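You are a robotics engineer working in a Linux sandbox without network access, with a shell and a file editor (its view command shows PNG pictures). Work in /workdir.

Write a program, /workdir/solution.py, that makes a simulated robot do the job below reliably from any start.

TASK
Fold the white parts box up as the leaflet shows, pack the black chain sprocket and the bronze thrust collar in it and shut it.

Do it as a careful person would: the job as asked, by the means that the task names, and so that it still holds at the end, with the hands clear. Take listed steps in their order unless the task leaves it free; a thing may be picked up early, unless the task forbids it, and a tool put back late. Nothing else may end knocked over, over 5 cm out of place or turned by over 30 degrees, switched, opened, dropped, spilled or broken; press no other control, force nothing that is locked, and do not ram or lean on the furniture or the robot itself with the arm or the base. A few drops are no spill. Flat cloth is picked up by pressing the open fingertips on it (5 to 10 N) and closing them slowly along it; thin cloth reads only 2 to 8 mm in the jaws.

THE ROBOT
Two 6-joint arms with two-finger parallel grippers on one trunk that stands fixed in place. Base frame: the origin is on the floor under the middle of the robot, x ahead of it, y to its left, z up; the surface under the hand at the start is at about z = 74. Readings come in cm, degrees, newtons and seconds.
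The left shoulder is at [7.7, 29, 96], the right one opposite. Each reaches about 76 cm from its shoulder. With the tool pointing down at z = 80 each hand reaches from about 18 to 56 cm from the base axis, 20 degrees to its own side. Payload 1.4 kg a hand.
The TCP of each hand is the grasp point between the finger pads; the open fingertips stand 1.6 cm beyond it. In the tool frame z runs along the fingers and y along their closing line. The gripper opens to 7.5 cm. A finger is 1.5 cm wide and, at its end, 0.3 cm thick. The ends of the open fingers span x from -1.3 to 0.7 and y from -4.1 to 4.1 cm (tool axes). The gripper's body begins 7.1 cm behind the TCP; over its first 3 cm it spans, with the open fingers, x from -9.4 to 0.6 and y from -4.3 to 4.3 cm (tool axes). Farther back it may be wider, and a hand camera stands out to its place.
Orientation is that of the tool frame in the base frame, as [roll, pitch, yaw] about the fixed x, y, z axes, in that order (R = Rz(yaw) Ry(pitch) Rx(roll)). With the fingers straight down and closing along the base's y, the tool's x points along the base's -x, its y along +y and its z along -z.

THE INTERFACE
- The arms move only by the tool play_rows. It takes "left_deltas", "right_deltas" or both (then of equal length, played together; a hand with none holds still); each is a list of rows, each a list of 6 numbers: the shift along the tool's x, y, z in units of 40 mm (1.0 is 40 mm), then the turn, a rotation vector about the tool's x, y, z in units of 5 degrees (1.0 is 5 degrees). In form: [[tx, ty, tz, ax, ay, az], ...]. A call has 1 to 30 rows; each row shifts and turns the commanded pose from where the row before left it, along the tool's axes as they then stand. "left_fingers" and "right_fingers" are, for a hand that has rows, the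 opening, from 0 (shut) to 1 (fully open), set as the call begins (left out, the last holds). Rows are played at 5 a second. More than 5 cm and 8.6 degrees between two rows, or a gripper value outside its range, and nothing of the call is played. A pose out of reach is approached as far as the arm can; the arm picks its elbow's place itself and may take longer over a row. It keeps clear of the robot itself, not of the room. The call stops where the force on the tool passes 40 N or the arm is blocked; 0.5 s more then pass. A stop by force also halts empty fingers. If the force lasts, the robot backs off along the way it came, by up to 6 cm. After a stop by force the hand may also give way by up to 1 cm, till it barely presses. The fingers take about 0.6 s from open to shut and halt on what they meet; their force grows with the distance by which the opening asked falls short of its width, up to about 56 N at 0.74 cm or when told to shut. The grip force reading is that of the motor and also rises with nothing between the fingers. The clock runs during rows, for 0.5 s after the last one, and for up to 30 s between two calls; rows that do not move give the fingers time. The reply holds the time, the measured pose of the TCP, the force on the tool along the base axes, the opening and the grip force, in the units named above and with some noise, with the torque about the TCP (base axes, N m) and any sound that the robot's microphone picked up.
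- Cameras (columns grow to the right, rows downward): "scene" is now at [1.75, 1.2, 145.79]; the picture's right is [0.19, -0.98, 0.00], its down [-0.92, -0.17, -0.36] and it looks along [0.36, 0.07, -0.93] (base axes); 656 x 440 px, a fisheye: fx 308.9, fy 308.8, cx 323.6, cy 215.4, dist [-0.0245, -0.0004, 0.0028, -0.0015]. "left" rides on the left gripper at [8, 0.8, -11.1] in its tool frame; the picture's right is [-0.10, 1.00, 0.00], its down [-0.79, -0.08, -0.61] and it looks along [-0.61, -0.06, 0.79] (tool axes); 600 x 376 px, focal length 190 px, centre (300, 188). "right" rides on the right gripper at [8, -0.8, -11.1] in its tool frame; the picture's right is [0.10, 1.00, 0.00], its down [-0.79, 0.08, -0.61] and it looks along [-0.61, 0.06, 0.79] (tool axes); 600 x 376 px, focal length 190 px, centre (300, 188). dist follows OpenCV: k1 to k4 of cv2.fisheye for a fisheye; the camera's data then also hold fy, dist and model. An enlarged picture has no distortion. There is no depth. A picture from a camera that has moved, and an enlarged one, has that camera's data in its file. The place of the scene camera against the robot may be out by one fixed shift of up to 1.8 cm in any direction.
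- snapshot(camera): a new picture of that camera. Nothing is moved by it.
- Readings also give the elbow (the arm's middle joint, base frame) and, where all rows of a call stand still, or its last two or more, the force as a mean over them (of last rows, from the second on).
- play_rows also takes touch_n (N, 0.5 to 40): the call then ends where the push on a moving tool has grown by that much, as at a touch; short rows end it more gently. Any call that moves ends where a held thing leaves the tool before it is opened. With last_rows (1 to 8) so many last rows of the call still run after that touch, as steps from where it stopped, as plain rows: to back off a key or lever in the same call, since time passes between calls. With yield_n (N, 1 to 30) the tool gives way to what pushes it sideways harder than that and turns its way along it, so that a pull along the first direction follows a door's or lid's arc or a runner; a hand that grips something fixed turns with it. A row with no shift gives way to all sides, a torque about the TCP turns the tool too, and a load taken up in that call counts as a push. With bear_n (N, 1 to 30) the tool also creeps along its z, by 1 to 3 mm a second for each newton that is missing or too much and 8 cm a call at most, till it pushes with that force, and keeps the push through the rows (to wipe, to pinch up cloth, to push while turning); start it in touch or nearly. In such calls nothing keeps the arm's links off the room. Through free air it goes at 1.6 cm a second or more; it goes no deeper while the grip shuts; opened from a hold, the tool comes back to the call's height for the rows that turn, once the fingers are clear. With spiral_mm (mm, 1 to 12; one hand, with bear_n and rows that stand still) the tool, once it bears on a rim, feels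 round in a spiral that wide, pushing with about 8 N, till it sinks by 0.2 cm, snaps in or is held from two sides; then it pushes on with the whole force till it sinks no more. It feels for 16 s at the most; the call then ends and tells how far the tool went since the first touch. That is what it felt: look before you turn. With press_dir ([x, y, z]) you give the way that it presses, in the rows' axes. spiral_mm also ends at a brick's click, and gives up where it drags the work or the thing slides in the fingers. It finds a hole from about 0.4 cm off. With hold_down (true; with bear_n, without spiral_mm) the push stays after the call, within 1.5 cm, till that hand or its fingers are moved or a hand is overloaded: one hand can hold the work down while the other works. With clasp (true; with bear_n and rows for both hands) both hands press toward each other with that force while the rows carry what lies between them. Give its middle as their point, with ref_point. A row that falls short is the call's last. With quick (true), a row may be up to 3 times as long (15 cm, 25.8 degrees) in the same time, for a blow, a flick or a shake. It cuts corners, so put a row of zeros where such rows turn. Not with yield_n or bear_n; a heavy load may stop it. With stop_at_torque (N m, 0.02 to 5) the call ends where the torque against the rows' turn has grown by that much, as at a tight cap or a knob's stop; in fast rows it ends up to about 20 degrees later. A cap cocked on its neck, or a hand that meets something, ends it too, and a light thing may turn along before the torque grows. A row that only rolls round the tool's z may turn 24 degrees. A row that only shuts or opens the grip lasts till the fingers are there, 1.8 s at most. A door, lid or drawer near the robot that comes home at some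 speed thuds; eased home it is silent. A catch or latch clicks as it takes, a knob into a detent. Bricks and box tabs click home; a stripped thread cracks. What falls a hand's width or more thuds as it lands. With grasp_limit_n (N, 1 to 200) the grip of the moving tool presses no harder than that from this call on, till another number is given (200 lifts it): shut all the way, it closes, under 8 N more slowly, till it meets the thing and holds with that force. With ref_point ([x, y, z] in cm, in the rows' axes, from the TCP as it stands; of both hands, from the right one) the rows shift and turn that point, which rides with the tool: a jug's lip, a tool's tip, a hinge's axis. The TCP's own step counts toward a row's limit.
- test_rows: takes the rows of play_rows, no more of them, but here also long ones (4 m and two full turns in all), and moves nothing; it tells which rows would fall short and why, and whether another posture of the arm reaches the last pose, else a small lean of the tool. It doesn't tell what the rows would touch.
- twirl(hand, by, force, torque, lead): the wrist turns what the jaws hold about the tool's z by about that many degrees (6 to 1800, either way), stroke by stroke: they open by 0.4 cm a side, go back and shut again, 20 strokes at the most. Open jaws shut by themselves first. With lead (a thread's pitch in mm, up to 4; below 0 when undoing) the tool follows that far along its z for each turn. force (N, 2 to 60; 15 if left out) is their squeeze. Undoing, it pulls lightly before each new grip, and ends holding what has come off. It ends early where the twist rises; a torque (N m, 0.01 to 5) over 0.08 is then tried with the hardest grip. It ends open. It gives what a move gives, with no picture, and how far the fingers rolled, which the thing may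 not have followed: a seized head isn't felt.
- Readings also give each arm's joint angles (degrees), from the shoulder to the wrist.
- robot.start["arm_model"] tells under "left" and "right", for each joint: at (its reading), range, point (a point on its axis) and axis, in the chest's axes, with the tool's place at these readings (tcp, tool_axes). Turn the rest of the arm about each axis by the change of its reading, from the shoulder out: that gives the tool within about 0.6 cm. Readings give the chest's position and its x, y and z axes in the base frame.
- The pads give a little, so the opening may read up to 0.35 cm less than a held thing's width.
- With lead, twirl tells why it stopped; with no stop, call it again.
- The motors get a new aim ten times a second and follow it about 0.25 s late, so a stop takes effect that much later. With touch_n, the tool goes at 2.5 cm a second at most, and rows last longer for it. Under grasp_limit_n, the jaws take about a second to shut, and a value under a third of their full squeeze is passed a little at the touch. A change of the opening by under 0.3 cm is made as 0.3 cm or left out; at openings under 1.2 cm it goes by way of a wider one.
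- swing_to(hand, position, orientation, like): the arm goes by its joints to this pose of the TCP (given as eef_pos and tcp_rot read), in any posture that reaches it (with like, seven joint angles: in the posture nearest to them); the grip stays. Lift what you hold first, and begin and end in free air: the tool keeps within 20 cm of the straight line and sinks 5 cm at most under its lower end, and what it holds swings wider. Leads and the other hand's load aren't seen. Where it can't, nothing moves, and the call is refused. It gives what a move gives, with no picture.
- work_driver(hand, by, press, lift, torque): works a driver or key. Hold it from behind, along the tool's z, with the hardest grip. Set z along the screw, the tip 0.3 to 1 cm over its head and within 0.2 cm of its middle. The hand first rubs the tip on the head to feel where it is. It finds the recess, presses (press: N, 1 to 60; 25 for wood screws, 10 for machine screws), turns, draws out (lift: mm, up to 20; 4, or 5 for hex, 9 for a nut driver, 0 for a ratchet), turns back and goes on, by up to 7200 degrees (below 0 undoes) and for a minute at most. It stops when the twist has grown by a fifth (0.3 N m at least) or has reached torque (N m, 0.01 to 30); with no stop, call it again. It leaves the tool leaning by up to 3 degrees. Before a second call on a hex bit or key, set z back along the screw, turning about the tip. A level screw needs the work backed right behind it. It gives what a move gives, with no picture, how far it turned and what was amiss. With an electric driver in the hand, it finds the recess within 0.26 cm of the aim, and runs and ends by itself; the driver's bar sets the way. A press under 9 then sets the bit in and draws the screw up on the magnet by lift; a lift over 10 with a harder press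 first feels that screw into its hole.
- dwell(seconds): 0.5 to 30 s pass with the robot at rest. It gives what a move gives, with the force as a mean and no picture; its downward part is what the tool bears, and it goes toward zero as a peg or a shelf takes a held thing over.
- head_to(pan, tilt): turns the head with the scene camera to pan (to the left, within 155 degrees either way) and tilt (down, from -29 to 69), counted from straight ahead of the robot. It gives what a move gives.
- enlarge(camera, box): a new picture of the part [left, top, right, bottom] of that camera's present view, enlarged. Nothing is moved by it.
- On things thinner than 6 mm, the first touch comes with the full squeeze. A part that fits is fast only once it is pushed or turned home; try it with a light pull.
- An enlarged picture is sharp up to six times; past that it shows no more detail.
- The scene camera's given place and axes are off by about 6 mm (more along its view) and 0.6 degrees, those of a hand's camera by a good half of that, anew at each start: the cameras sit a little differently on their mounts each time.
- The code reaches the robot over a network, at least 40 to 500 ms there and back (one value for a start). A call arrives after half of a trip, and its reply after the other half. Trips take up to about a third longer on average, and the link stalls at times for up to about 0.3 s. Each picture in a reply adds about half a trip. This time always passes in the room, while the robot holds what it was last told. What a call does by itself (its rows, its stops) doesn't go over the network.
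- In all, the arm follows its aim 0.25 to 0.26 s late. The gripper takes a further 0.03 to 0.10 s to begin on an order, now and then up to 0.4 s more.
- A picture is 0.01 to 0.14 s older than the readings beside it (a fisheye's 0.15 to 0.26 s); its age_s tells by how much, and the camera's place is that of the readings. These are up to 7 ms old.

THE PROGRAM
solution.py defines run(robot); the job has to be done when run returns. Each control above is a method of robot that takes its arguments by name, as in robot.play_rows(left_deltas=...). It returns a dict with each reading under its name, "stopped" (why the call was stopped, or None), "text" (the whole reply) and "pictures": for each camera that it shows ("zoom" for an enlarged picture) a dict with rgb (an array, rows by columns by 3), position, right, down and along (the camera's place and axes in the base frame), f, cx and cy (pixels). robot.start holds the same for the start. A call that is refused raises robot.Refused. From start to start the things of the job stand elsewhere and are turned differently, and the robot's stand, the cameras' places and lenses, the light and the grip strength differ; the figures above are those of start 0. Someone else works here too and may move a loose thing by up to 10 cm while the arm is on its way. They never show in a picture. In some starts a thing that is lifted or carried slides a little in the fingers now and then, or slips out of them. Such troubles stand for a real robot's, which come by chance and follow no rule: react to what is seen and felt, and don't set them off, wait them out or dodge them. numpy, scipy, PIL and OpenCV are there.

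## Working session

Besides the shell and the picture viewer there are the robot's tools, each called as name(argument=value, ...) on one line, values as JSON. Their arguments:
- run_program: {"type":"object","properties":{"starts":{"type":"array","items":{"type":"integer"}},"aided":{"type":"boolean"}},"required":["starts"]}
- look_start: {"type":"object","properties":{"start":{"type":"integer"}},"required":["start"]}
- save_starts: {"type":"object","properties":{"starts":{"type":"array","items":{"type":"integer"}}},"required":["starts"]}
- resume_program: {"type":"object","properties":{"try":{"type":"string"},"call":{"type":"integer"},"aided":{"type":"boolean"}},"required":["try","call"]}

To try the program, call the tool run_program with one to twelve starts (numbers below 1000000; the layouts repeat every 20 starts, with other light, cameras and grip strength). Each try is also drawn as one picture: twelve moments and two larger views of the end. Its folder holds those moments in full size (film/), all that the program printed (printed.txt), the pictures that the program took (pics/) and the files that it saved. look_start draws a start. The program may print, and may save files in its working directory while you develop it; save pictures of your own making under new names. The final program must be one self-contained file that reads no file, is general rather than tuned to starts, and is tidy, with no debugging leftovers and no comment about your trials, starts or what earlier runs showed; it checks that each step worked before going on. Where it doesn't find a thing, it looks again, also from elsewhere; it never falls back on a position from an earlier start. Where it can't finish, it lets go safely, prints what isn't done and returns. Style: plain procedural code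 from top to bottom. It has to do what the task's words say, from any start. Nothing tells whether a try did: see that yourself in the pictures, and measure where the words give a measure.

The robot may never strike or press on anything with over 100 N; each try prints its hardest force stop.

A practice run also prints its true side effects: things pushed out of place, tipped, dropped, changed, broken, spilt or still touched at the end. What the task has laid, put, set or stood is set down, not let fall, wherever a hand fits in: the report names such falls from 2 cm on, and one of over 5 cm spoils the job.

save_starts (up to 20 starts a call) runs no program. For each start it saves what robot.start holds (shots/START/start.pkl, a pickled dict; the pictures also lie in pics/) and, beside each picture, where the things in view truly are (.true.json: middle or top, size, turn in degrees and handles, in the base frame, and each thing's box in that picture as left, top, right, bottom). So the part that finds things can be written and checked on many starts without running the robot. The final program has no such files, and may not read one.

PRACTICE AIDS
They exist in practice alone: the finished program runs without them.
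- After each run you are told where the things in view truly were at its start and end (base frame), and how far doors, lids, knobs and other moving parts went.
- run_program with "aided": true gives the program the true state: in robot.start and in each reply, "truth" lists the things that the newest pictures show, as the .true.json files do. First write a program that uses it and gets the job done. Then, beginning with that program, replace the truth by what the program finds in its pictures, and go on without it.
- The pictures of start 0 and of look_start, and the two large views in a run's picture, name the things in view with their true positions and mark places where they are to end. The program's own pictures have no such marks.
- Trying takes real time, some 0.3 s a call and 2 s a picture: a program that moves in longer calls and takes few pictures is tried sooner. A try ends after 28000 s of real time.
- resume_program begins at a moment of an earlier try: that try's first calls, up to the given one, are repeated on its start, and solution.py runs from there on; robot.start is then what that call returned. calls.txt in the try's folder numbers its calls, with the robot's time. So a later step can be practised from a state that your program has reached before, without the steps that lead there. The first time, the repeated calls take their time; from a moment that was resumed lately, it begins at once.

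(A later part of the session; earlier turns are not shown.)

```bash
cd /workdir && cat src/f_look.py src/g_fold.py
```

```text
# ---------------------------------------------------------------- looking about

HEAD_POSES = ((10, 62), (-10, 55), (30, 68))  # pan and tilt


def picture(camera):
    return make_view(camera, S.robot.snapshot(camera=camera)["pictures"][camera])


def overview(pan, tilt):
    """A picture of the table from the head, with both arms out of the way."""
    for arm in S.arms.values():
        park(arm)
    read(S.robot.head_to(pan=pan, tilt=tilt))
    return picture("scene")


def from_above(view, xs, ys, height=0):
    """The picture's colours on a level grid over the table, the grid, and where it is in view."""
    points = np.stack(np.meshgrid(xs, ys, TABLE + height, indexing="ij"), -1)[:, :, 0]
    eye, axes, _ = camera_pose(view, S.x)
    pixels = project(view, eye, axes, points)
    colours = cv2.remap(view.rgb, pixels.astype(np.float32), None, cv2.INTER_LINEAR) + 5.0
    return colours, points[..., :2], in_plain_view(view, S.x, eye, points, pixels)


def largest(mask):
    mask = cv2.morphologyEx(mask.astype(np.uint8), cv2.MORPH_OPEN, np.ones((3, 3)))
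    _, labels, stats, _ = cv2.connectedComponentsWithStats(mask, connectivity=4)
    if len(stats) < 2:
        raise Failed("the table and the leaflet aren't seen")
    return labels == 1 + stats[1:, cv2.CC_STAT_AREA].argmax()


def survey(view):
    """Finds the table's near and right edges and the leaflet's foot, by their tints beside the blank's."""
    colours, grid, _ = from_above(view, np.arange(8, 85, 0.5), np.arange(-55, 65, 0.5))
    warmth = colours[..., 0] / colours[..., 2]
    warmth /= np.median(warmth[norm(grid - S.x[:2]) < 7])
    wood = largest(warmth > 1.3)
    S.table_edge = np.percentile(grid[wood.argmax(0), 0, 0][wood.sum(0) > 40], 30)
    S.table_end = np.median(grid[0, wood.argmax(1), 1][wood.sum(1) > 40])
    hull = cv2.convexHull(grid[largest((warmth < 0.87) & (grid[..., 0] > S.table_edge + 10))].astype(np.float32))
    corners = cv2.approxPolyDP(hull, 1.2, True)[:, 0]
    sides = np.roll(corners, -1, axis=0) - corners
    k = np.argmin(sides[:, 1] + corners[:, 0] + sides[:, 0] / 2)
    S.leaflet = SimpleNamespace(foot=np.r_[corners[k] + sides[k] / 2, TABLE], half_width=norm(sides[k]) / 2 + 2,
                                axes=spin(2, np.arctan2(sides[k, 1], sides[k, 0])) @ spin(0, np.radians(-20)))


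def find_discs(view, xs, ys, least=0.22):
    """The places of round, dark things of the parts' size on the table, the plainest first."""
    colours, grid, free = from_above(view, xs, ys, 0.5)
    light = np.log(colours)
    across, along = np.meshgrid(*[np.arange(-4.5, 4.6, xs[1] - xs[0])] * 2)
    radius, sector = np.hypot(across, along), np.arctan2(across, along) // (np.pi / 4) % 8

    def mean(image, zone):
        return cv2.filter2D(image, -1, zone / zone.sum(), borderType=cv2.BORDER_REPLICATE)

    inside = [mean(light, (abs(radius - 1.9) < 0.6) & (sector == k)) for k in range(8)]
    around = [mean(light, (abs(radius - 3.4) < 0.6) & (sector == k)) for k in range(8)]
    contrast = np.sort(np.minimum(np.subtract(around, inside), 1), 0)
    score = (contrast[:2].mean(0) + contrast.mean(0)).max(-1) / 2 * (mean(free * 1.0, radius < 3.2) > 0.9)
    places = []
    while score.max() > least and len(places) < 3:
        best = grid.reshape(-1, 2)[score.argmax()]
        weight = np.maximum(score - 0.8 * score.max(), 0) * (norm(grid - best) < 2)
        places.append((grid * weight[..., None]).sum((0, 1)) / weight.sum())
        score[norm(grid - best) < 5] = 0
    return places


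def find_box(shift, turn):
    """Finds the box from the head, up to so many cm and degrees from where it is thought to be."""
    for pan, tilt in HEAD_POSES:
        view, before = overview(pan, tilt), S.x.copy()
        S.x = search_pose(view, S.x, shift, turn, 1.4, S.doubt)
        forget(POSE, [2, 2, 0.08])
        if see(view, S.doubt):
            S.doubt, S.way = {name: (angle(name) - 15, angle(name) + 15) for name in S.doubt}, None
            return view
        S.x = before
    raise Failed("the box isn't found")


def find_parts(count):
    """Finds up to so many parts on the table from the head, and lists the darker one first."""
    S.parts = []
    for pan, tilt in HEAD_POSES * (count > 0):
        view = overview(pan, tilt)
        places = find_discs(view, np.arange(S.table_edge, 75, 0.4), np.arange(S.table_end, 55, 0.4))
        places = [place for place in places if room_gap(np.r_[place, TABLE]) > 1 and norm(place - S.x[:2]) > 9][:count]
        places.sort(key=lambda place: from_above(view, *(place[:, None] + np.arange(-2, 2.1)))[0][..., 0].mean())
        S.parts = max(S.parts, places, key=len)
        if len(places) == count:
            return


def look(arm):
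    """Finds the box and the angles of the creases in doubt in a new picture of this hand's camera."""
    if not see(picture(arm.hand), S.doubt):
        raise Failed("the box isn't seen")
    S.doubt = {}


def calibrate(arm):
    """Learns how a hand and its camera are off their readings, by looking at the blank in several ways."""
    side, found = -arm.sign, 0
    middle = np.array([31, side * np.clip(side * S.x[1], -2, 28), TABLE + 10])
    for shift, turn, lean, towards in (([0, 3, 3], 0, 0, 0), ([3, 6, 0], -70, 15, 180), ([-1, 0, 0], 15, 20, 90),
                                       ([-2, 5, -2], -80, 15, 0)):
        glide(arm, aims_for(arm, middle + np.multiply(shift, [1, side, 1]),
                            pointing(180 + side * turn, lean, side * towards)), opening=OPEN)
        view = picture(arm.hand)
        fit_fingertips(view)
        found += see(view, {}, roughly=found < 2)
    park(arm)
    if found < 2:
        raise Failed(f"the {arm.hand} hand's camera doesn't make out the blank")


def get_ready(robot):
    """Parks the arms and finds the things on the table."""
    S.robot, S.arms = robot, {hand: make_arm(robot.start, hand) for hand in HANDS}
    S.safe_height, S.next_steps, S.parts, S.doubt, S.way, S.heard = 8, [], [], {}, None, ""
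    S.table_edge, S.table_end, S.leaflet = 10, -100, SimpleNamespace(foot=0, axes=np.eye(3), half_width=0)
    read(robot.start)
    start_estimate(38, 15, 0)
    for arm in S.arms.values():
        swing(arm, parked(arm, 0))
    survey(find_box(22, 180))
    find_parts(2)
    if len(S.parts) < 2:
        raise Failed("a part isn't found")


# ---------------------------------------------------------------- folding flaps that lie on the table

KEPT = 0.59  # the share of a bend that a crease keeps when it has been held for some seconds
HOLD_ROWS = 22
MOST_LEAN = 42
PINCH_LEAN = -12


def arc(start, end, step=5.5):
    return np.linspace(start, end, int(abs(end - start) / step) + 2)


def expect(name, degrees):
    """Notes about where a crease should now rest, and that the box may have shifted."""
    S.x[SLOT[name]] = np.radians(degrees)
    loosen(POSE, [0.75, 0.75, 0.03])


def leaning(work, lean):
    """The tool with its fingers closing across the crease and its top leaning inwards."""
    return pointing(work.heading, lean, np.degrees(np.arctan2(-work.out[1], -work.out[0])))


def slope(work, degrees):
    return work.out * np.cos(np.radians(degrees)) + [0, 0, np.sin(np.radians(degrees))]


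def pinned(work, inside, lean, opening, up=0):
    """The pose with the inner fingertip on the card, that far inside the crease."""
    point = work.origin - inside * work.out + [0, 0, 2 * HALF_CARD + up]
    return point + slope(work, lean) * opening / 2, leaning(work, lean)


def on_flap(work, radius, degrees):
    """The pose with the fingers along the flap."""
    return work.origin + [0, 0, HALF_CARD] + radius * slope(work, degrees), leaning(work, degrees - 90)


def ways_to_fold(name, low_only=False):
    """Each hand and heading that might work across this flap's crease."""
    _, at, out, outline = PANELS[name]
    ways, out = [], np.array([*out, 0.0])
    for arm in S.arms.values():
        for heading in (90, 270) if out[0] else (0, 180):
            along = [0, 22 * (name[0] == "wing"), 0] + 3.2 * (name == "flap") * pointing(heading)[:, 0]
            work = SimpleNamespace(arm=arm, name=name, heading=heading, out=out, origin=along + [*at, 0],
                                   length=((np.array(outline) - at) @ out[:2]).max())
            poses = [pinned(work, 1, -7, OPEN), pinned(work, 2, -3, OPEN, 10), pinned(work, 1, MOST_LEAN, 6.5)]
            if not low_only:
                poses += [on_flap(work, r, 90 + PINCH_LEAN) for r in (2, 8)] + [pinned(work, 4.4, 32, 1.5)]
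                poses += [on_flap(work, 2.5, 90 + MOST_LEAN), round_edge(work, 22)[0]]
            work.poses, work.ready = [(arm, poses, 6)], poses[1]
            ways.append(work)
    return ways


def pin(work, inside, lean, force):
    """Sets the open fingers across the flap and presses the inner one on the card."""
    move(work.arm, [pinned(work, inside, lean, OPEN, up) for up in (6, 1)], opening=OPEN)
    move(work.arm, [pinned(work, inside, lean, OPEN)], speed=2, force=[0, 0, -force], rows=6)


def prise(work, most):
    """Pins the blank with one fingertip and levers a low flap up with the other, at most to this angle."""
    arm, start = work.arm, angle(work.name)
    reach = work.length * np.cos(np.radians(start))
    inside, lean = OPEN - 0.55 - reach, np.interp(start, [0, 15], [-5, -1])
    pin(work, inside, lean, 23)
    narrowest = np.cos(np.radians([MOST_LEAN, most - MOST_LEAN])) @ [inside, work.length]
    move(arm, [pinned(work, inside, lean, OPEN - 0.55)], rows=4, opening=narrowest, grasp_limit_n=10)
    gap = max(arm.opening, work.length + 0.5)
    inside = gap - reach
    move(arm, [pinned(work, inside, 4, gap - 0.1)], turn_speed=5)
    poses = [pinned(work, inside, x, gap - x / 60) for x in arc(4, MOST_LEAN)]
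    move(arm, poses, force=[0, 0, -19])
    move(arm, poses[-1:], force=[0, 0, -14], rows=HOLD_ROWS)
    move(arm, [pinned(work, inside, 36, OPEN)], opening=OPEN, force=[0, 0, -4], rows=3)
    move(arm, [pinned(work, inside, 15, OPEN, 4)], force=[0, 0, 0])
    expect(work.name, 25)


def round_edge(work, degrees):
    """The pose with the fingers round the edge of a flap at this angle, their opening and their depth."""
    R, edge = leaning(work, PINCH_LEAN), on_flap(work, work.length, degrees)[0]
    depth = np.clip(edge[2] - 1, 1, 2.3)
    gap = depth * np.tan(np.radians(90 + PINCH_LEAN - degrees)) + 0.4
    return (edge + depth * R[:, 2] - slope(work, PINCH_LEAN) * gap / 2, R), gap + 2, depth


def bend(work, top):
    """Pinches a raised flap by its edge and bends it that far. Tells whether the fingers got hold of it."""
    (tips, R), opening, depth = round_edge(work, angle(work.name))
    arm, radius = work.arm, work.length - depth
    move(arm, [(tips - (depth + 2) * R[:, 2], R), (tips, R)], opening=opening)
    move(arm, [(tips, R)], opening=0, rows=4, grasp_limit_n=20)
    if arm.opening > 1:
        move(arm, [(tips, R)], opening=opening, rows=2)
        move(arm, [(tips - (depth + 2) * R[:, 2], R)])
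        return False
    move(arm, [on_flap(work, radius, x) for x in arc(90 + PINCH_LEAN, top)], force=[0, 0, -4], opening=0, grasp_limit_n=45)
    move(arm, [on_flap(work, radius, top)], rows=HOLD_ROWS)
    move(arm, [on_flap(work, radius, x) for x in arc(top, 90 + PINCH_LEAN)], force=[0, 0, 0])
    move(arm, [on_flap(work, radius, 90 + PINCH_LEAN)], opening=4, rows=2)
    move(arm, [on_flap(work, work.length + 1, 90 + PINCH_LEAN)])
    expect(work.name, KEPT * top)
    return True


def press_over(work, top):
    """Pins the blank with one fingertip, closes the other over a standing flap and holds it bent."""
    arm = work.arm
    inside = min(OPEN - 0.8 - work.length * np.cos(np.radians(angle(work.name))), 4.5)
    pin(work, inside, 0, 16)
    for degrees, lean, rows in ((90, 15, 3), (122, 32, 3), (top, 32, 30), (122, 32, 3), (70, 10, 3)):
        a, b = np.radians([degrees, lean])
        gap = inside * np.cos(b) + work.length * np.cos(a - b)
        if degrees > 90 + lean:
            gap = (inside * np.sin(a) + HALF_CARD * (1 + np.cos(a))) / np.sin(a - b)
        move(arm, [pinned(work, inside, lean, gap)], opening=gap - 0.2, rows=rows, grasp_limit_n=30)
    move(arm, [pinned(work, inside, 10, gap, 0.5), pinned(work, inside, 0, gap, 6)], force=[0, 0, 0])
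    expect(work.name, KEPT * top)


def fold_flap(ways, least, most=172):
    """Raises a flap off the table and overbends it, at most so far, until it stays at no less than this angle."""
    name, top, too_low = ways[0].name, None, 38
    for _ in range(12):
        work = arrive(ways)
        start = angle(name)
        if start > least:
            return
        S.doubt = {name: (0, 120)}
        if start < too_low:
            prise(work, most)
        elif start < 56:
            too_low = too_low if bend(work, min(most, 90 + MOST_LEAN)) else 56
        else:
            top = min(top + (least + 5 - start) / KEPT if top else (least + 5) / KEPT, most)
            press_over(work, top)
    raise Failed(f"the {name} won't stay up")
```

```bash
cd /workdir && cat src/h_two.py src/k_pack.py
```

```text
# ---------------------------------------------------------------- folding with one hand while the other holds the blank

def on_panel(name, point, angles):
    """A point of the flat blank and its panel's axes, in the box frame, with creases at these angles."""
    x = np.r_[0, 0, 0, S.x[3:]]
    for crease, degrees in angles.items():
        x[SLOT[crease]] = np.radians(degrees)
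    turn, shift = (frames[NAMES.index(name)] for frames in panel_frames(x)[:2])
    return turn @ point + shift - [0, 0, TABLE], turn


def on_blank(v, lean):
    """Poses that press on the flat blank at v, leaning towards +v."""
    return [(np.array([0, v, 2 * HALF_CARD]) + 2 * pointing(x)[:, 0], pointing(x, lean, 90)) for x in (0, 180)]


def at_front(heading, v=-6.9, height=6.1, u=0):
    """The pose that presses on the rolled wall, with the backs of the fingers nearly level."""
    return np.array([u, v, height]), pointing(heading, 38, heading + 180)


def over(pose):
    """The pose drawn back along the fingers until they clear the walls."""
    point, R = pose
    return point - R[:, 2] * (8 - point[2]) / -R[2, 2], R


def hold_blank(way):
    holder = other(way.arm)
    travel(holder, *over(way.hold), 0, alone=False)
    touch_down(holder, way.hold, 12)


def release_blank(way):
    move(other(way.arm), [(way.hold[0] + [0, 0, 0.5], way.hold[1])], force=[0, 0, 0], rows=2)
    move(other(way.arm), [over(way.hold)])
    park(other(way.arm))


EAR_START = 32  # closing the open fingers at this angle takes a straight ear along
EAR_END = 147
EAR_LEAST = {-1: 78, 1: 81}  # front and back; a back ear that stands out farther jams the back wall


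def on_ear(work, degrees, up=0):
    """The pose with the fingers astride the ear's top edge."""
    _, s, t = work.name
    point, turn = on_panel(work.name, [s * (11.3 + up), t * 11.1, 0], {work.name: degrees, ("side", s): 82 + up})
    x, z = np.array([0, work.facing, 0]), np.array([-s, 0, 0])
    return point, turn @ np.c_[x, np.cross(z, x), z]


def ways_to_turn(ear, holds):
    """Each way to turn an ear while the other hand takes one of these holds."""
    ways = []
    for arm, facing, hold in product(S.arms.values(), (-1, 1), holds):
        way = SimpleNamespace(arm=arm, name=ear, facing=facing, hold=hold)
        held, free = [on_ear(way, x) for x in (EAR_START, 90, EAR_END)], [on_ear(way, x, 6) for x in (EAR_START, 90)]
        way.poses, way.ready = [(arm, held + free, 3.5), (other(arm), [hold] * 3 + [over(hold)] * 2, 0)], free[0]
        ways.append(way)
    return ways


def fold_ear(ways):
    """Turns an ear in by its top edge and overbends it until it stays nearly square to its wall."""
    name, rest = ways[0].name, KEPT * EAR_END
    for _ in range(4):
        way = arrive(ways)
        arm = way.arm
        if angle(name) > EAR_LEAST[name[2]]:
            return
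        start = max(angle(name), EAR_START)
        S.doubt = {name: (0, 115)}
        hold_blank(way)
        move(arm, [on_ear(way, start, up) for up in (6, 3, 0)], opening=OPEN if start < 60 else 4)
        move(arm, [on_ear(way, start)], opening=0, rows=4, grasp_limit_n=20)
        move(arm, [on_ear(way, x) for x in arc(start, EAR_END, 7.5)], turn_speed=40, rows=(EAR_END - start) // 7.5 + 27)
        move(arm, [on_ear(way, x) for x in arc(EAR_END, rest, 7.5)], turn_speed=40)
        move(arm, [on_ear(way, rest)], opening=3.5, rows=2)
        move(arm, [on_ear(way, rest, 6)])
        release_blank(way)
        expect(name, rest)
    raise Failed(f"the {name} won't stay in")


def mend_ears(_):
    """Turns the back ears in again where they have opened."""
    for ear in (("ear", s, 1) for s in (-1, 1)):
        if angle(ear) < EAR_LEAST[1]:
            fold_ear(ways_to_turn(ear, [at_front(x) for x in (70, 90, 110)]))


# The roll (the sum of the angles of the wall top's two creases), how far down the inner wall the
# fingertip is, the tool's lean and its opening. Sliding towards the wall's end draws the top over.
ROLL_PATH = ((45, 3.3, -40, 5), (70, 3.3, -40, 5.6), (95, 3.3, -35, 6), (115, 3.4, -28, 5.6), (130, 3.5, -20, 4.6),
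             (135, 3.6, -16, 3.5), (150, 3.8, -8, 2.7), (165, 4.0, -2, 1.9))


def behind(way, front, roll, radius=3.3, lean=-40, opening=0):
    """The pose with the inner fingertip behind the inner wall, or under its end while that is low."""
    lead = np.interp(roll, [0, 18, 45, 100], [0, 9, 9, 0])
    edge = on_panel("inner", [-1.2 * way.side, -19.2, -HALF_CARD],
                    {"front": front, "top": roll / 2 - lead, "inner": roll / 2 + lead})[0]
    downward = -slope(way, max(front + roll, 103 + lean))
    depth = min(np.interp(front + roll, [60, 110], [2, 5.36 - radius]), (edge[2] - 0.4) / max(-downward[2], 0.01))
    return edge + depth * downward + slope(way, lean) * (opening / 2 + 0.25 * (front + roll < 140)), leaning(way, lean)


def astride(way, height):
    """The pose with the fingers astride the rolled wall."""
    return np.array([-1.2 * way.side, -7.33, height]), leaning(way, 0)


def on_side(way, degrees, up=0):
    """The pose with the other hand's fingers astride a side wall, leaning towards the lid."""
    point = on_panel(("side", way.side), [way.side * (11.1 + up), 2.8 + 0.4 * up, 0], {("side", way.side): degrees})[0]
    return point, spin(1, way.side * np.radians(90 - degrees)) @ pointing(90, 37, 90)


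def ways_to_roll():
    ways = []
    for arm, side in product(S.arms.values(), (-1, 1)):
        way = SimpleNamespace(arm=arm, name="inner", heading=90 - 90 * side, out=np.array([0, -1.0, 0]), side=side)
        way.ready = np.array([0, -15, 10]), leaning(way, -15)
        poses = [way.ready, behind(way, 0, 18), behind(way, 45, 30)] + [behind(way, 90, *ROLL_PATH[k]) for k in (0, 4)]
        holder = [on_side(way, 77, 4)] + [on_side(way, 77)] * 2 + [on_side(way, 91)] * 3 + [on_side(way, 91, 4)]
        way.poses = [(arm, poses + [astride(way, 1.5), astride(way, 8.5)], 3.5), (other(arm), holder, 3)]
        ways.append(way)
    return ways


def roll_front(ways):
    """Raises the front wall and rolls the inner wall down over the ears until its tabs click.

    The other hand holds a side wall upright, as a stop for the front wall.
    """
    way = arrive(ways)
    arm, holder, side = way.arm, other(way.arm), angle(("side", way.side))
    front, roll = angle("front"), angle("top") + angle("inner")
    travel(holder, *on_side(way, side, 4), 4, alone=False)
    move(holder, [on_side(way, side)])
    move(holder, [on_side(way, side)], opening=0, rows=4, force=[0, 0, -6])
    loosen(POSE, [0.5, 0.5, 0.02])
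    look(arm)
    point, R = behind(way, front, roll)
    move(arm, [(point + [0, -4, 5], R)], opening=0, rows=6)
    move(arm, [(point + [0, -2.5, 0.3], R), (point, R)], speed=6)
    states = [(x, roll + (x - front) / 5) for x in arc(front, 70, 12)]
    move(arm, [behind(way, *state) for state in states], speed=5)
    for opening in (2.5, 5):
        move(arm, [behind(way, *states[-1], opening=opening)], opening=opening)
    move(holder, [on_side(way, 91)], speed=2, rows=5)
    S.heard, S.doubt = "", {"front": (0, 92), "inner": (0, 130)}
    for state in ROLL_PATH:
        if state[0] > roll:
            press = np.interp(state[0], [45, 95, 135, 165], [0, 3, 5, 14])
            move(arm, [behind(way, 90, *state)], opening=state[3], speed=3, force=[0, 0, -press], grasp_limit_n=30)
    for _ in range(5):
        move(arm, [astride(way, 1.6)], opening=0, rows=6, force=[0, 4, -14])
        if "click" in S.heard:
            break
        move(arm, [astride(way, 2)], opening=1.5, rows=3, force=[0, 3, 0])
        move(arm, [astride(way, 4)])
        move(arm, [astride(way, 4)], opening=0, rows=4, grasp_limit_n=10)
        move(arm, [astride(way, 3.5)], speed=1, force=[0, 3, -18], rows=4)
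        move(arm, [astride(way, 1.8)], speed=1.5, force=[0, 3, -20], rows=4)
    move(arm, [astride(way, 1.5)], force=[0, 0, 0], rows=2)
    move(arm, [astride(way, 1.5)], opening=3, rows=3)
    move(arm, [astride(way, 8.5)])
    move(holder, [on_side(way, 90)], opening=2.5, force=[0, 0, 0], rows=3)
    move(holder, [on_side(way, 90, 4)])
    park(holder)
    S.doubt = {("ear", way.side, 1): (45, 100)}
    if "click" not in S.heard:
        expect("front", 55)
        S.x[[SLOT["top"], SLOT["inner"]]] = np.radians([48, 56])
        S.doubt.update(front=(30, 92), inner=(30, 130))
        raise Failed("the tabs haven't clicked")
    for name in (("side", -1), ("side", 1), ("ear", -1, -1), ("ear", 1, -1)):
        S.x[SLOT[name]] = np.pi / 2
    S.x[[SLOT["top"], SLOT["inner"]]] = np.radians([80, 100])
    expect("front", 90)


# ---------------------------------------------------------------- handling the parts

HUB_GRIP = 0.5  # the fingertips' height for taking a part by its hub, just over its flange


def grips(arm, places):
    """The least leaning way to hold a part that suits all these places: a tool orientation for each."""
    points = np.array([[[*place, TABLE + height] for place in places] for height in (HUB_GRIP, 9)])
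    back = [np.degrees(np.arctan2(*(arm.base[:2] - place)[::-1])) for place in places]
    for lean in sorted(range(-15, 46, 5), key=abs):
        for turn in (0, 20, -20, 45, -45, 70, -70):
            R = np.array([pointing(x + turn, lean, x + turn) for x in back])
            q = aims_for(arm, points, np.stack([R, R]))
            centres, radii = balls(arm, q, OPEN)
            if slack(arm, q).min() > 5 and (room_gap(centres) - radii).min() > 1.2:
                return R
    raise Failed("a part is out of reach")


def steer(arm, point, R, **options):
    """Goes to a pose and makes up for most of what the arm misses it by. Gives the point aimed at."""
    move(arm, [(point, R)], **options)
    miss = where(arm) - point
    if norm(miss) > 0.3:
        point = point - 0.6 * miss
        move(arm, [(point, R)])
    return point


def take(arm, k, R):
    """Looks at a part from near by, takes it by its hub and lifts it a little."""
    travel(arm, *to_box(np.r_[S.parts[k], TABLE + 9], R), OPEN)
    for height in (6, 2.5):
        places = find_discs(picture(arm.hand), *(S.parts[k][:, None] + np.arange(-9, 9, 0.2)))
        places = [place for place in places if norm(place - S.parts[k]) < 4]
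        if not places:
            raise Failed("a part isn't where it was")
        S.parts[k] = places[0]
        point, turn = to_box(np.r_[places[0], TABLE + height], R)
        move(arm, [(point, turn)], speed=6)
    point = steer(arm, point - [0, 0, 1.55], turn, speed=4)
    move(arm, [(point, turn)], opening=0, rows=4, grasp_limit_n=15)
    if arm.opening > 3.5:  # a fingertip has met the flange
        move(arm, [(point + [0, 0, 0.5], turn)], opening=arm.opening + 0.8, rows=3)
        move(arm, [(point + [0, 0, 0.5], turn)], opening=0, rows=4, grasp_limit_n=15)
    move(arm, [(point, turn)], opening=max(arm.opening + 0.7, 3.6), rows=2)
    move(arm, [(point - [0, 0, 0.5], turn)], speed=2, force=[0, 0, -3], rows=3)
    move(arm, [(point - [0, 0, 0.5], turn)], opening=0, rows=4, grasp_limit_n=50)
    arm.loaded = True
    convey(arm, [(point + [0, 0, 1], turn)], speed=4, force=[0, 0, 0])


def convey(arm, poses, **options):
    """Moves the part in the fingers. It may shift in them, but not leave them."""
    for pose in poses:
        try:
            move(arm, [pose], **options)
        except Failed as trouble:
            if "left the tool" not in str(trouble) or arm.opening < 2:
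                raise
            move(arm, [pose], **options)
        if arm.opening < 2:
            raise Failed("the part isn't in the fingers")


def set_down(arm, point, R):
    """Lowers the part in the fingers until it bears on what lies at this point, and lets go."""
    convey(arm, [(point + [0, 0, 2], R)], speed=6)
    point = steer(arm, point + [0, 0, 1.6], R) - [0, 0, 1.6 - HUB_GRIP]
    convey(arm, [(point, R)], speed=1.5, force=[0, 0, -4], rows=6)
    move(arm, [(point, R)], force=[0, 0, 0], opening=arm.opening + 1.2, rows=3)
    arm.loaded = False
    move(arm, [(point + [0, 0, 8.5], R)])


def put_aside():
    """Moves the parts to the right, off the blank's way and within easy reach."""
    arm, rim = S.arms["right"], blank_rims(S.x[None, POSE])[0, :, :2]
    xs, ys = np.arange(S.table_edge + 6, 52), np.arange(max(S.table_end + 6, -33), -10)
    spots = np.stack(np.meshgrid(xs, ys), -1).reshape(-1, 2)
    spots = spots[(abs(norm(spots - arm.base[:2]) - 34) < 11) & (room_gap(np.insert(spots, 2, TABLE, 1)) > 9)
                  & (norm(spots[:, None] - rim).min(1) > 6)]
    for k in np.argsort([place[1] for place in S.parts]):
        place, free = S.parts[k], spots[norm(spots - S.parts[k - 1]) > 9]
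        worth = norm(free - [33, 10]) - 0.15 * norm(free - place)
        upright = grips(arm, [place])[0, 2, 2] < -0.999
        if len(free) and not (upright and norm(place - [33, 10]) > worth.max() - 3):
            spot = free[worth.argmax()]
            start, end = grips(arm, [place, spot])
            take(arm, k, start)
            convey(arm, [to_box(np.r_[S.parts[k], TABLE + 2.7], start), to_box(np.r_[spot, TABLE + 2.7], end)], speed=12)
            set_down(arm, *to_box(np.r_[spot, TABLE], end))
            S.parts[k] = spot


def ways_to_pack():
    """The two parts side by side on the floor, set in with the fingers closing across the box."""
    ways = []
    for R in map(pointing, (90, 270)):
        spots = [np.array([u, 0, 2 * HALF_CARD]) + ahead * R[:, 0] for u, ahead in ((-2.9, 0.3), (2.9, 2.4))]
        poses = [(spot + [0, 0, up], R) for spot in spots for up in (HUB_GRIP, 9)]
        ways.append(SimpleNamespace(arm=S.arms["right"], spots=spots, R=R, ready=(np.array([0, 0, 10]), R),
                                    poses=[(S.arms["right"], poses, 4.5)]))
    return ways


def parts_inside(arm):
    """Where, in the box frame, this hand's camera sees parts on the box's floor."""
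    places = find_discs(picture(arm.hand), *(S.x[:2, None] + np.arange(-10, 10, 0.2)), 0.45)
    places = [to_box(np.r_[place, TABLE], DOWN)[0] for place in places]
    return [place for place in places if abs(place).max() < 6]


def pack(ways):
    """Sets the parts into the box, one by one, until both are seen in it."""
    for _ in range(4):
        way = arrive(ways)
        arm, inside = way.arm, parts_inside(way.arm)
        if len(inside) >= 2:
            S.parts = []
            return
        if len(S.parts) != 2 - len(inside):
            find_parts(2 - len(inside))
        if not S.parts:
            raise Failed("a part isn't found")
        spot = max(way.spots, key=lambda spot: sum(norm(spot - place) for place in inside))
        R = grips(arm, S.parts[:1])[0]
        take(arm, 0, R)
        convey(arm, [to_box(np.r_[S.parts[0], TABLE + 7.8], R), (spot + [0, 0, 7.5], way.R)], speed=14, turn_speed=40)
        set_down(arm, spot, way.R)
        del S.parts[0]
    raise Failed("the parts aren't seen in the box")
```

```bash
cd /workdir && cat src/l_lid.py src/m_steps.py src/n_main.py src/z_run.py dev/dbg0.py dev/dbg1.py b.sh ck.py tr.sh tmp/g.sh tmp/run_lid4.py
```

```text
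# ---------------------------------------------------------------- shutting the lid

LIFTED = (54, 2, 70)  # the angles of the back wall, the lid and its flap as the lid is held up
PUSH_AT = 7.6  # how far from its hinge the lid is pushed
LID_PATH = ((40, 10, -55), (60, 26, -52), (75, 37, -46), (92, 47, -40), (92, 53, -38))  # back, lid, tool's lean


def lid_slope():
    """The lid's angle to the table: 0 where it lies open, 180 where it is shut."""
    return angle("back") + angle("lid")


def lid_end():
    return on_panel("lid", [0, 27.49, 0], {})[0]


def tilted(way, point, lean):
    """A pose of the hand at the lid, which also leans towards the robot to spare its wrist."""
    return point + 1.2 * pointing(way.heading)[:, 0], leaning(way, lean) @ spin(1, -0.2 - 0.007 * abs(lean))


def by_flap(way, back, lid, flap, radius=2.6):
    """The pose with the fingers along the lid's flap."""
    point = on_panel("flap", [0, 27.49 + radius, 0], {"back": back, "lid": lid, "flap": flap})[0]
    return tilted(way, point, back + lid + flap - 90)


def under_lid(way, end, depth):
    """The pose with the shut fingers that far in under the lid's end."""
    lean = LID_PATH[0][2]
    point, inward = end + 1.8 * slope(way, lean), slope(way, lean - 90)
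    return tilted(way, point + inward * min(depth, (point[2] - 1.1) / -inward[2]), lean)


def on_lid(way, back, lid, lean):
    """The pose with the shut fingertips on the lid's outer face."""
    point = on_panel("lid", [0, 13.14 + PUSH_AT, -HALF_CARD - 0.15], {"back": back, "lid": lid})[0]
    return tilted(way, point, lean)


def ways_to_shut():
    ways = []
    for arm, heading, turn in product(S.arms.values(), (0, 180), (0, 20)):
        way = SimpleNamespace(arm=arm, name="lid", heading=heading, out=np.array([0, 1.0, 0]))
        way.front = partial(at_front, 90 - turn * np.cos(np.radians(heading)), u=1.2 * np.cos(np.radians(heading)))
        way.ready = tilted(way, [0, 20, 16], 0)
        poses = [way.ready, by_flap(way, 0, 0, 56), by_flap(way, *LIFTED)]
        poses += [under_lid(way, np.array([0, 26, height]), depth) for height, depth in ((14, -2), (7, -2), (7, 6))]
        poses += [on_lid(way, *state) for state in LID_PATH[::2]] + [on_lid(way, 90, 76, -38), on_lid(way, 90, 90, -25)]
        holder = [way.front(-8, 9)] + [way.front()] * 8 + [way.front(-6.5, 7), way.front(-12, 9)]
        way.poses = [(arm, poses, 2), (other(arm), holder, 0)]
        ways.append(way)
    return ways


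def lift_lid(way):
    """Lifts the lid by its flap until it stays well clear of the table."""
    arm = way.arm
    for _ in range(3):
        if lid_end()[2] > 4.2 or lid_slope() > 30:
            return
        start = np.array([angle(name) for name in ("back", "lid", "flap")])
        rest = np.array([24, 0, start[2]])
        S.doubt, S.safe_height = {"back": (0, 39), "lid": (0, 15)}, 16
        move(arm, [by_flap(way, *start, radius) for radius in (7, 2.6)], opening=4)
        move(arm, [by_flap(way, *start)], opening=0, rows=4, grasp_limit_n=30)
        move(arm, [by_flap(way, *x) for x in np.linspace(start, LIFTED, 8)], speed=10)
        move(arm, [by_flap(way, *LIFTED)], rows=HOLD_ROWS)
        move(arm, [by_flap(way, *x) for x in np.linspace(LIFTED, rest, 4)], speed=10)
        move(arm, [by_flap(way, *rest)], opening=4, rows=2)
        move(arm, [by_flap(way, *rest, 7), way.ready])
        expect("back", rest[0])
        look(arm)
    raise Failed("the lid won't stay up")


def lower_lid(way, degrees, **options):
    """Turns the lid on to this angle by the spot that the fingertips are on."""
    hinge = on_panel("lid", [0, 13.14, 0], {})[0]
    spoke, (point, R) = where(way.arm) - hinge, to_box(*pose_at(way.arm, way.arm.aim))
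    move(way.arm, [(point + spin(0, np.radians(degrees - angle("lid"))) @ spoke - spoke, R)], speed=2, **options)
    S.x[SLOT["lid"]] = np.radians(degrees)


def watch_lid(way, low, high):
    """Looks at the lid, at an angle in this range, with the other hand's camera. Gives its slope."""
    loosen(POSE, [0.6, 0.6, 0.02])
    if not see(picture(other(way.arm).hand), {"lid": (low, high)}):
        raise Failed("the lid isn't seen")
    return lid_slope()


def at_flap(way, degrees):
    """The pose with the other hand's fingertips on the outer face of the flap at this angle."""
    point = on_panel("flap", [0, 27.49 + 3.5, -HALF_CARD], {"flap": degrees})[0]
    return way.front(point[1] - 0.6, point[2] + np.interp(degrees, [60, 100], [0.5, -0.3]))


def swing_lid(way):
    """Pushes the back wall up and the lid over, until its flap hangs over the front wall."""
    arm, holder = way.arm, other(way.arm)
    if lid_slope() < 60:
        point, R = under_lid(way, lid_end(), -2)
        move(arm, [(np.r_[point[:2], 16], R), (point, R), under_lid(way, lid_end(), 6)], opening=0)
    S.doubt, S.safe_height = {"back": (18, 90), "lid": (0, 96)}, 20
    for state in LID_PATH:
        move(arm, [on_lid(way, *state)], speed=6, opening=0)
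    S.x[[SLOT["back"], SLOT["lid"], SLOT["ear", -1, 1], SLOT["ear", 1, 1]]] = np.radians([90, state[1], 90, 90])
    move(holder, [way.front(-7.1, 6.9)], force=[0, 0, 0], rows=2)
    move(holder, [way.front(-12, 8), way.front(-12.5, 10.5)])
    for _ in range(4):
        if watch_lid(way, 36, 81) > 153:
            return
        lower_lid(way, 68, rows=4)
    raise Failed("the lid doesn't come down")


def tuck_flap(way):
    """Pushes the flap in past the front wall, and the lid down until the flap is behind that."""
    holder = other(way.arm)
    move(holder, [at_flap(way, x) for x in arc(angle("flap") - 25, 88, 10)], speed=3)
    point, R = at_flap(way, 107)
    move(holder, [(point + at_flap(way, 88)[0] - where(holder), R)], speed=2)
    lower_lid(way, 76, force=[0, 0, -2])
    move(holder, [way.front(-10, 8)], speed=6)
    S.x[SLOT["flap"]] = np.pi / 2
    if watch_lid(way, 57, 96) < 163:
        raise Failed("the flap hasn't gone in")


def press_home(way):
    """Presses the lid down flush with the walls or, if it won't stay so, as far as it goes."""
    lower_lid(way, 90)
    point, R = to_box(*pose_at(way.arm, way.arm.aim))
    for press in (2, 10):
        move(way.arm, [(point, R)], speed=2, force=[0, 0, -press], rows=HOLD_ROWS + 6)
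        move(way.arm, [(point + [0, 0, 2.4], R)], speed=2, force=[0, 0, 0], rows=10)
        if watch_lid(way, 69, 96) > 176.5:
            break
    move(way.arm, [(point + [0, 2, 8], R)], rows=12)
    if watch_lid(way, 39, 96) < 174:
        raise Failed("the lid doesn't stay shut")
    S.doubt, S.safe_height = {}, 11


def shut_lid(ways):
    """Shuts the box; the other hand holds it down at first and then tucks the flap in."""
    way = arrive(ways)
    if lid_slope() > 174:
        return
    holder = other(way.arm)
    travel(holder, *way.front(-8, 9), 0, alone=False)
    touch_down(holder, way.front(), 12)
    loosen(POSE, [0.3, 0.3, 0.02])
    look(way.arm)
    lift_lid(way)
    swing_lid(way)
    flap = S.x[SLOT["flap"]]
    try:
        tuck_flap(way)
        press_home(way)
    except Failed:
        S.x[SLOT["flap"]] = flap
        raise


# ---------------------------------------------------------------- the job

def list_steps():
    """Each step's name, its function, the ways to do it and the angles for its flap."""
    far = 1 if np.cos(S.x[2]) > 0 else -1
    steps = [("creasing the inner wall", fold_flap, ways_to_fold("inner", low_only=True), 15)]
    steps += [("raising a side wall", fold_flap, ways_to_fold(("side", s)), 74) for s in (far, -far)]
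    steps += [("turning an ear in", fold_ear, ways_to_turn(("ear", s, t), on_blank(*hold)))
              for t, hold in ((-1, (20, 10)), (1, (-10.5, -30))) for s in (-far, far)]
    steps += [("rolling the front wall", roll_front, ways_to_roll())]
    steps += [("folding a wing", fold_flap, ways_to_fold(("wing", s)), 89) for s in (far, -far)]
    # The flap is left springy: by pressing on the front wall it keeps the lid shut.
    steps += [("folding the lid's flap", fold_flap, ways_to_fold("flap"), 50, 108)]
    steps += [("checking the back ears", mend_ears, [])]
    return steps + [("packing the parts", pack, ways_to_pack()), ("shutting the lid", shut_lid, ways_to_shut())]


def let_go():
    """Eases both hands off whatever they touch and parks them."""
    for arm in sorted(S.arms.values(), key=lambda arm: arm.force[2], reverse=True):
        if arm.loaded and arm.opening > 2:
            point, R = pose_at(arm, arm.aim)
            with suppress(Failed):
                move(arm, [to_box(np.r_[point[:2], TABLE + HUB_GRIP], R)], touch_n=8)
        arm.loaded, (point, R) = False, pose_at(arm, arm.aim)
        if point[2] < TABLE + S.safe_height - 0.5:
            with suppress(Failed):
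                move(arm, [to_box(point, R)], opening=arm.opening + 2.5, force=[0, 0, 0], rows=3)
                move(arm, [to_box(point - R[:, 2] * min(4, TABLE + S.safe_height - point[2]), R)])
            with suppress(Failed):
                rise(arm, S.safe_height + 1)
        with suppress(Failed):
            park(arm)
        swing(arm, parked(arm, 0))


def attempt(step, *arguments):
    """Does a step; where it goes wrong, lets go, finds everything anew and tries again."""
    for tries_left in (3, 2, 1, 0):
        try:
            return step(*arguments)
        except Failed as trouble:
            if not tries_left:
                raise
            print(f"{trouble}; trying again")
            let_go()
            with suppress(Failed):
                find_box(12, 30)
            find_parts(len(S.parts))


def run(robot):
    to_do = ["folding the box", "packing the parts", "shutting the lid"]
    try:
        get_ready(robot)
        for arm in S.arms.values():
            attempt(calibrate, arm)
        attempt(put_aside)
        steps = list_steps()
        for k, (_, step, *arguments) in enumerate(steps):
            to_do = [name for name, *_ in steps[k:]]
            S.next_steps = [ways for _, _, ways, *_ in steps[k + 1:] if ways]
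            attempt(step, *arguments)
        print("The box is folded, packed and shut.")
    except (Failed, robot.Refused) as trouble:
        print(f"Stopped, because {trouble}. Not done: {', '.join(to_do)}.")
    with suppress(Failed, robot.Refused):
        let_go()
import pickle, time, json
np.set_printoptions(precision=2, suppress=True, linewidth=200)
def overlay(view,x,good=None,k=2):
    e=edges_in_view(view,x); im=cv2.resize(view.rgb[:,:,::-1],None,fx=k,fy=k,interpolation=cv2.INTER_CUBIC)
    for i in np.where(e.seen)[0]:
        cv2.circle(im,tuple(((e.pixels[i]+0.5)*k*4-2).round().astype(int).tolist()),5,(0,200,0) if good is None or good[i] else (0,0,255),-1,shift=2)
    return im
import sys, base64, zlib
LOG=[]; CALLS=[0]
class Counting:
    def __init__(s,r): s.r=r; s.Refused=r.Refused; s.start=r.start
    def __getattr__(s,n):
        def f(**k):
            CALLS[0]+=1; r=getattr(s.r,n)(**k)
            if 'truth' in r: S.truth={t['name']:t for t in r['truth']}
            return r
        return f
_read=read
def read(reply):
    for l in reply['text'].split('\n'):
        if not l.startswith(('left_','right_','chest','head','time_s','left joints','right joints','stops so far')): trace('  >>',l[:200])
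    S.time=reply['time_s']; S.grip={h:reply[h+'_gripper_force'] for h in HANDS}
    if 'out of reach' in reply['text']: trace('SHORT ROW')
    return _read(reply)
TN={'front':'front wall','top':'wall top','inner':'inner wall','back':'back wall','lid':'lid','flap':'lid flap'}
for s,a in ((-1,'left'),(1,'right')):
    TN['side',s]=a+' side'; TN['wing',s]=a+' lid wing'; TN['ear',s,-1]=a+' front ear'; TN['ear',s,1]=a+' back ear'
def short(n): return n if isinstance(n,str) else n[0][0]+''.join('-+'[k>0] for k in n[1:])
def true_x():
    x=S.x.copy(); T=getattr(S,'truth',{}); b=T.get('white parts box')
    for n,t in TN.items():
        if 'white parts box '+t in T: x[SLOT[n]]=np.radians(T['white parts box '+t]['now'])
    if b: x[:3]=b['centre'][0],b['centre'][1],np.radians(b['yaw'])
    else:
        _,_,ax,pv=panel_frames(np.r_[0,0,0,x[3:]])
        for n in ('back','front','lid','inner','flap'):
            t=T.get('white parts box '+TN[n])
            if t:
                k=NAMES.index(n); x[2]=np.arctan2(t['axis'][1],t['axis'][0])-np.arctan2(ax[k][1],ax[k][0]); x[:2]=t['pivot'][:2]-(spin(2,x[2])@pv[k])[:2]; break
    if x[SLOT['front']]<0.8 and 'white parts box wall top' in T and 'white parts box inner wall' in T: x[SLOT['inner']]+=x[SLOT['top']]; x[SLOT['top']]=0
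    x[2]=S.x[2]+(x[2]-S.x[2]+np.pi)%(2*np.pi)-np.pi
    return x
def state():
    T=getattr(S,'truth',{}); b=T.get('white parts box')
    return ' '.join(f"{short(n)}={T['white parts box '+t]['now']:.0f}" for n,t in TN.items() if 'white parts box '+t in T and abs(T['white parts box '+t]['now'])>1.5)+(f" B{b['centre']},{b['yaw']:.0f},{b['tilt']}" if b else '')
TRACE=open('trace.txt','w')
def trace(*a): print(*a,file=TRACE,flush=True)
def say(tag,out=False):
    trace('==',f'{S.time:.0f} #{CALLS[0]}',tag,state())
    if out: print(f'{S.time:.0f} #{CALLS[0]}',tag,state())
def savelog(): pickle.dump((S.arms,LOG,S.table_edge),open('log.pkl','wb'))
_play=play
def play(arm,aims,**k):
    try: r=None; _play(arm,aims,**k); r=True
    except Failed as e: r=False; err=e
    f=sys._getframe(1)
    while f.f_code.co_name in('move','glide','<listcomp>'): f=f.f_back
    at=k.get('at',TIP); aim=(pose_at(arm,arm.aim,at)[0]-[S.x[0],S.x[1],TABLE])@spin(2,S.x[2])
    trace(f'#{CALLS[0]} {f.f_code.co_name}:{f.f_lineno-f.f_code.co_firstlineno}',arm.hand[0],aim.round(1),'d',(where(arm,at)-aim).round(1),'F',(arm.felt@spin(2,S.x[2])).round(),f'op {arm.opening:.2f} g {S.grip[arm.hand]:.0f}','' if r else 'STOP',state())
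    if not r: raise err
_see=see
def see(view,creases,roughly=False):
    x0,c0=S.x.copy(),S.cov.copy(); t=time.time(); ok=_see(view,creases,roughly); xt=true_x(); d=S.x-xt; LOG.append((view,x0.copy(),c0.copy(),creases,xt,roughly))
    wrong={short(n):round(float(np.degrees(d[SLOT[n]])),1) for n in NAMES[1:] if abs(d[SLOT[n]])>0.035}
    msg=f"  look {len(LOG)-1} #{CALLS[0]} {view.name[0]} ok={ok} {S.good.sum() if ok else 0}/{S.share if ok else 0:.2f} dpose {d[:2].round(1)} {np.degrees(d[2]):.1f} {wrong} {time.time()-t:.1f}s "+state(); trace(msg)
    if AIDED and (not ok and S.cov[0,0]>2.2 or ok and  (norm(d[:2])>3 or abs(d[2])>0.08 or abs(np.delete(d,[SLOT['top'],SLOT['inner']])[3:15]).max()>0.15)):
        trace('VISION RESET'); S.x,S.cov=x0,c0; S.x[:17]=xt[:17]; S.x[:2]+=getattr(S,'off',0); S.x[PLAY]=0; forget(POSE,[.3,.3,.02]); forget(CREASES,.02); forget(PLAY,0.003)
        S.x,S.cov,_,S.good=fit(view,S.x,S.x,S.cov,(8,5,3,2)); S.share=0; return True
    if ok: S.off=d[:2]
    return ok
AIDED=True; RETRY=False; SCENE_TAGS=(); SCENES=[]
def keep_scene():
    v=overview(10,62); SCENES.append((v,S.x.copy(),S.cov.copy(),true_x(),list(S.parts),S.table_edge,S.table_end,S.leaflet)); pickle.dump((S.arms,SCENES),open('scenes.pkl','wb'))
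_print=print
def print(*a,**k):
    _print(*a,**k)
    if 'file' not in k: _print('PRINT',f'#{CALLS[0]}',*a,file=TRACE,flush=True)
def wrap(name):
    f=globals()[name]
    def g(*a,**k):
        r=f(*a,**k); say(name+' '+' '.join(short(x.name) + ' '+x.arm.hand[0] if hasattr(x,'name') and hasattr(x,'arm') else str(np.round(x,1)) for x in a if hasattr(x,'name') or isinstance(x,(int,float,np.ndarray)))); return r
    globals()[name]=g
for n in 'drag carry prise bend press_over fold_ear roll_front let_go pack lift_lid swing_lid tuck_flap press_home shut_lid'.split():
    if n in globals(): wrap(n)
def zoom(cen=(0,0,3),size=110):
    if not hasattr(S,'scene'): S.scene=make_view('scene',S.robot.snapshot(camera='scene')['pictures']['scene'])
    q=project(S.scene,S.scene.p,S.scene.R,to_room(cen,np.eye(3))[0])
    S.robot.enlarge(camera='scene',box=[int(q[0]-size/2),int(q[1]-size/2),int(q[0]+size/2),int(q[1]+size/2)])
def checkpoint(tag):
    keep={k:v for k,v in vars(S).items() if k not in('robot','scene','seen','way','heard','next_steps')}
    pickle.dump((keep,CALLS[0]),open(f'ck_{tag}.pkl','wb')); say('CHECKPOINT '+tag); savelog()
def restore(robot,blob):
    keep,CALLS[0]=pickle.loads(zlib.decompress(base64.b64decode(blob))); vars(S).update(keep); S.robot=Counting(robot); S.way=None; S.heard=''; S.next_steps=[]; read(robot.start)
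    for a in S.arms.values(): a.loaded=False
    S.parts=[getattr(p,'place',p) for p in S.parts if not getattr(p,'packed',False)]
def begin(robot):
    global T0; T0=time.time()
    try:
        get_ready(Counting(robot))
        for arm in S.arms.values(): attempt(calibrate,arm)
        P=[S.truth[k]['centre'][:2] for k in ('black chain sprocket','bronze thrust collar') if k in getattr(S,'truth',{})]
        trace('room',S.table_edge,S.table_end,S.leaflet.foot,S.leaflet.half_width,S.leaflet.axes[:,0],S.parts,P)
        for h in HANDS: trace("mount",S.x[MOUNT[h]][6:9],np.degrees(S.x[MOUNT[h]][9:]),np.degrees(S.x[MOUNT[h]][:6]))
        attempt(put_aside); trace('parts',S.parts); checkpoint('0')
    finally: savelog()
def resync(robot, blob, call):
    restore(robot, blob); CALLS[0] = call; S.next_steps=[]
    read(robot.start)
    for arm in S.arms.values():
        p, R = forward(arm, arm.q)[2:]
        swing(arm, inverse(arm, p + [0, 0, 1], R))
    S.robot.snapshot(camera='scene'); read(S.robot.dwell(seconds=0.5)); S.x[:17] = true_x()[:17]
def do_steps(first=0,last=99):
    steps=list_steps()
    try:
        for k,(_,do,ways,*goal) in enumerate(steps):
            if first<=k<last:
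                S.next_steps=[step[2] for step in steps[k+1:] if step[2]]
                if RETRY: attempt(do,ways,*goal)
                else: do(ways,*goal)
                S.next_steps=[]
                if k+1 in SCENE_TAGS: keep_scene()
                checkpoint(str(k+1))
    finally: savelog()

def finish(body):
    try: body()
    except Failed as e: print('FAILED',e)
    with suppress(Failed): let_go(); keep_scene()
    say('end',True); print('real',round(time.time()-T0))
T0=time.time()
#!/bin/bash
# dev build: all parts + debugging aids + stdin
cd /workdir; cat src/[a-y]_*.py dev/dbg0.py dev/dbg1.py - > solution.py
# usage: ck.py RUN:START:tag ...  -> prints BLOBS (time -> blob) for embedding
import sys,glob,zlib,base64,pickle
out={}
for a in sys.argv[1:]:
    r,s,t=a.split(':'); f=glob.glob(f'runs/{int(r):03d}_*start{s}*/**/ck_{t}.pkl',recursive=True)
    f=[x for x in f if f'start{s}/' in x or f'start{s}_' in x][0]; b=open(f,'rb').read(); keep,call=pickle.loads(b)
    out[keep['time']]=base64.b64encode(zlib.compress(b)); print('call',call,f,file=sys.stderr)
print('BLOBS=%r'%out); print("def pick(robot): return BLOBS[min(BLOBS,key=lambda t:abs(t-robot.start['time_s']))]")
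#!/bin/bash
# tr.sh RUN START FROM TO  : trace lines between call numbers
awk -v a=$3 -v b=$4 '{ if (match($0,/#[0-9]+/)) n=substr($0,RSTART+1,RLENGTH-1)+0; if (n>=a && n<=b) print }' runs/$(printf %03d $1)_start$2/trace.txt | sed 's/  */ /g; s/\[ /[/g; s/ \]/]/g; s/\. / /g; s/\.\]/]/g' | cut -c1-${5:-170}
#!/bin/bash
./tr.sh $1 $2 $3 $4 330 | sed 's/front=[0-9]* //; s/ s[-+]=[0-9]*//g; s/ e[-+][-+]=[0-9]*//g; s/ w[-+]=[0-9]*//g; s/top=[0-9]* inner=[0-9]* //' | cut -c1-${5:-190}
def run(robot):
    global RETRY; RETRY=False
    def body():
        restore(robot,pick(robot)); S.x[3:17]=true_x()[3:17]; S.doubt={}
        ways=ways_to_shut(); way=max(ways,key=lambda w:margins(w,S.x[None,POSE])[0]); trace('way',way.arm.hand,way.heading,way.front())
        swing_lid(way); tuck_flap(way); press_home(way)
    finish(body)
```

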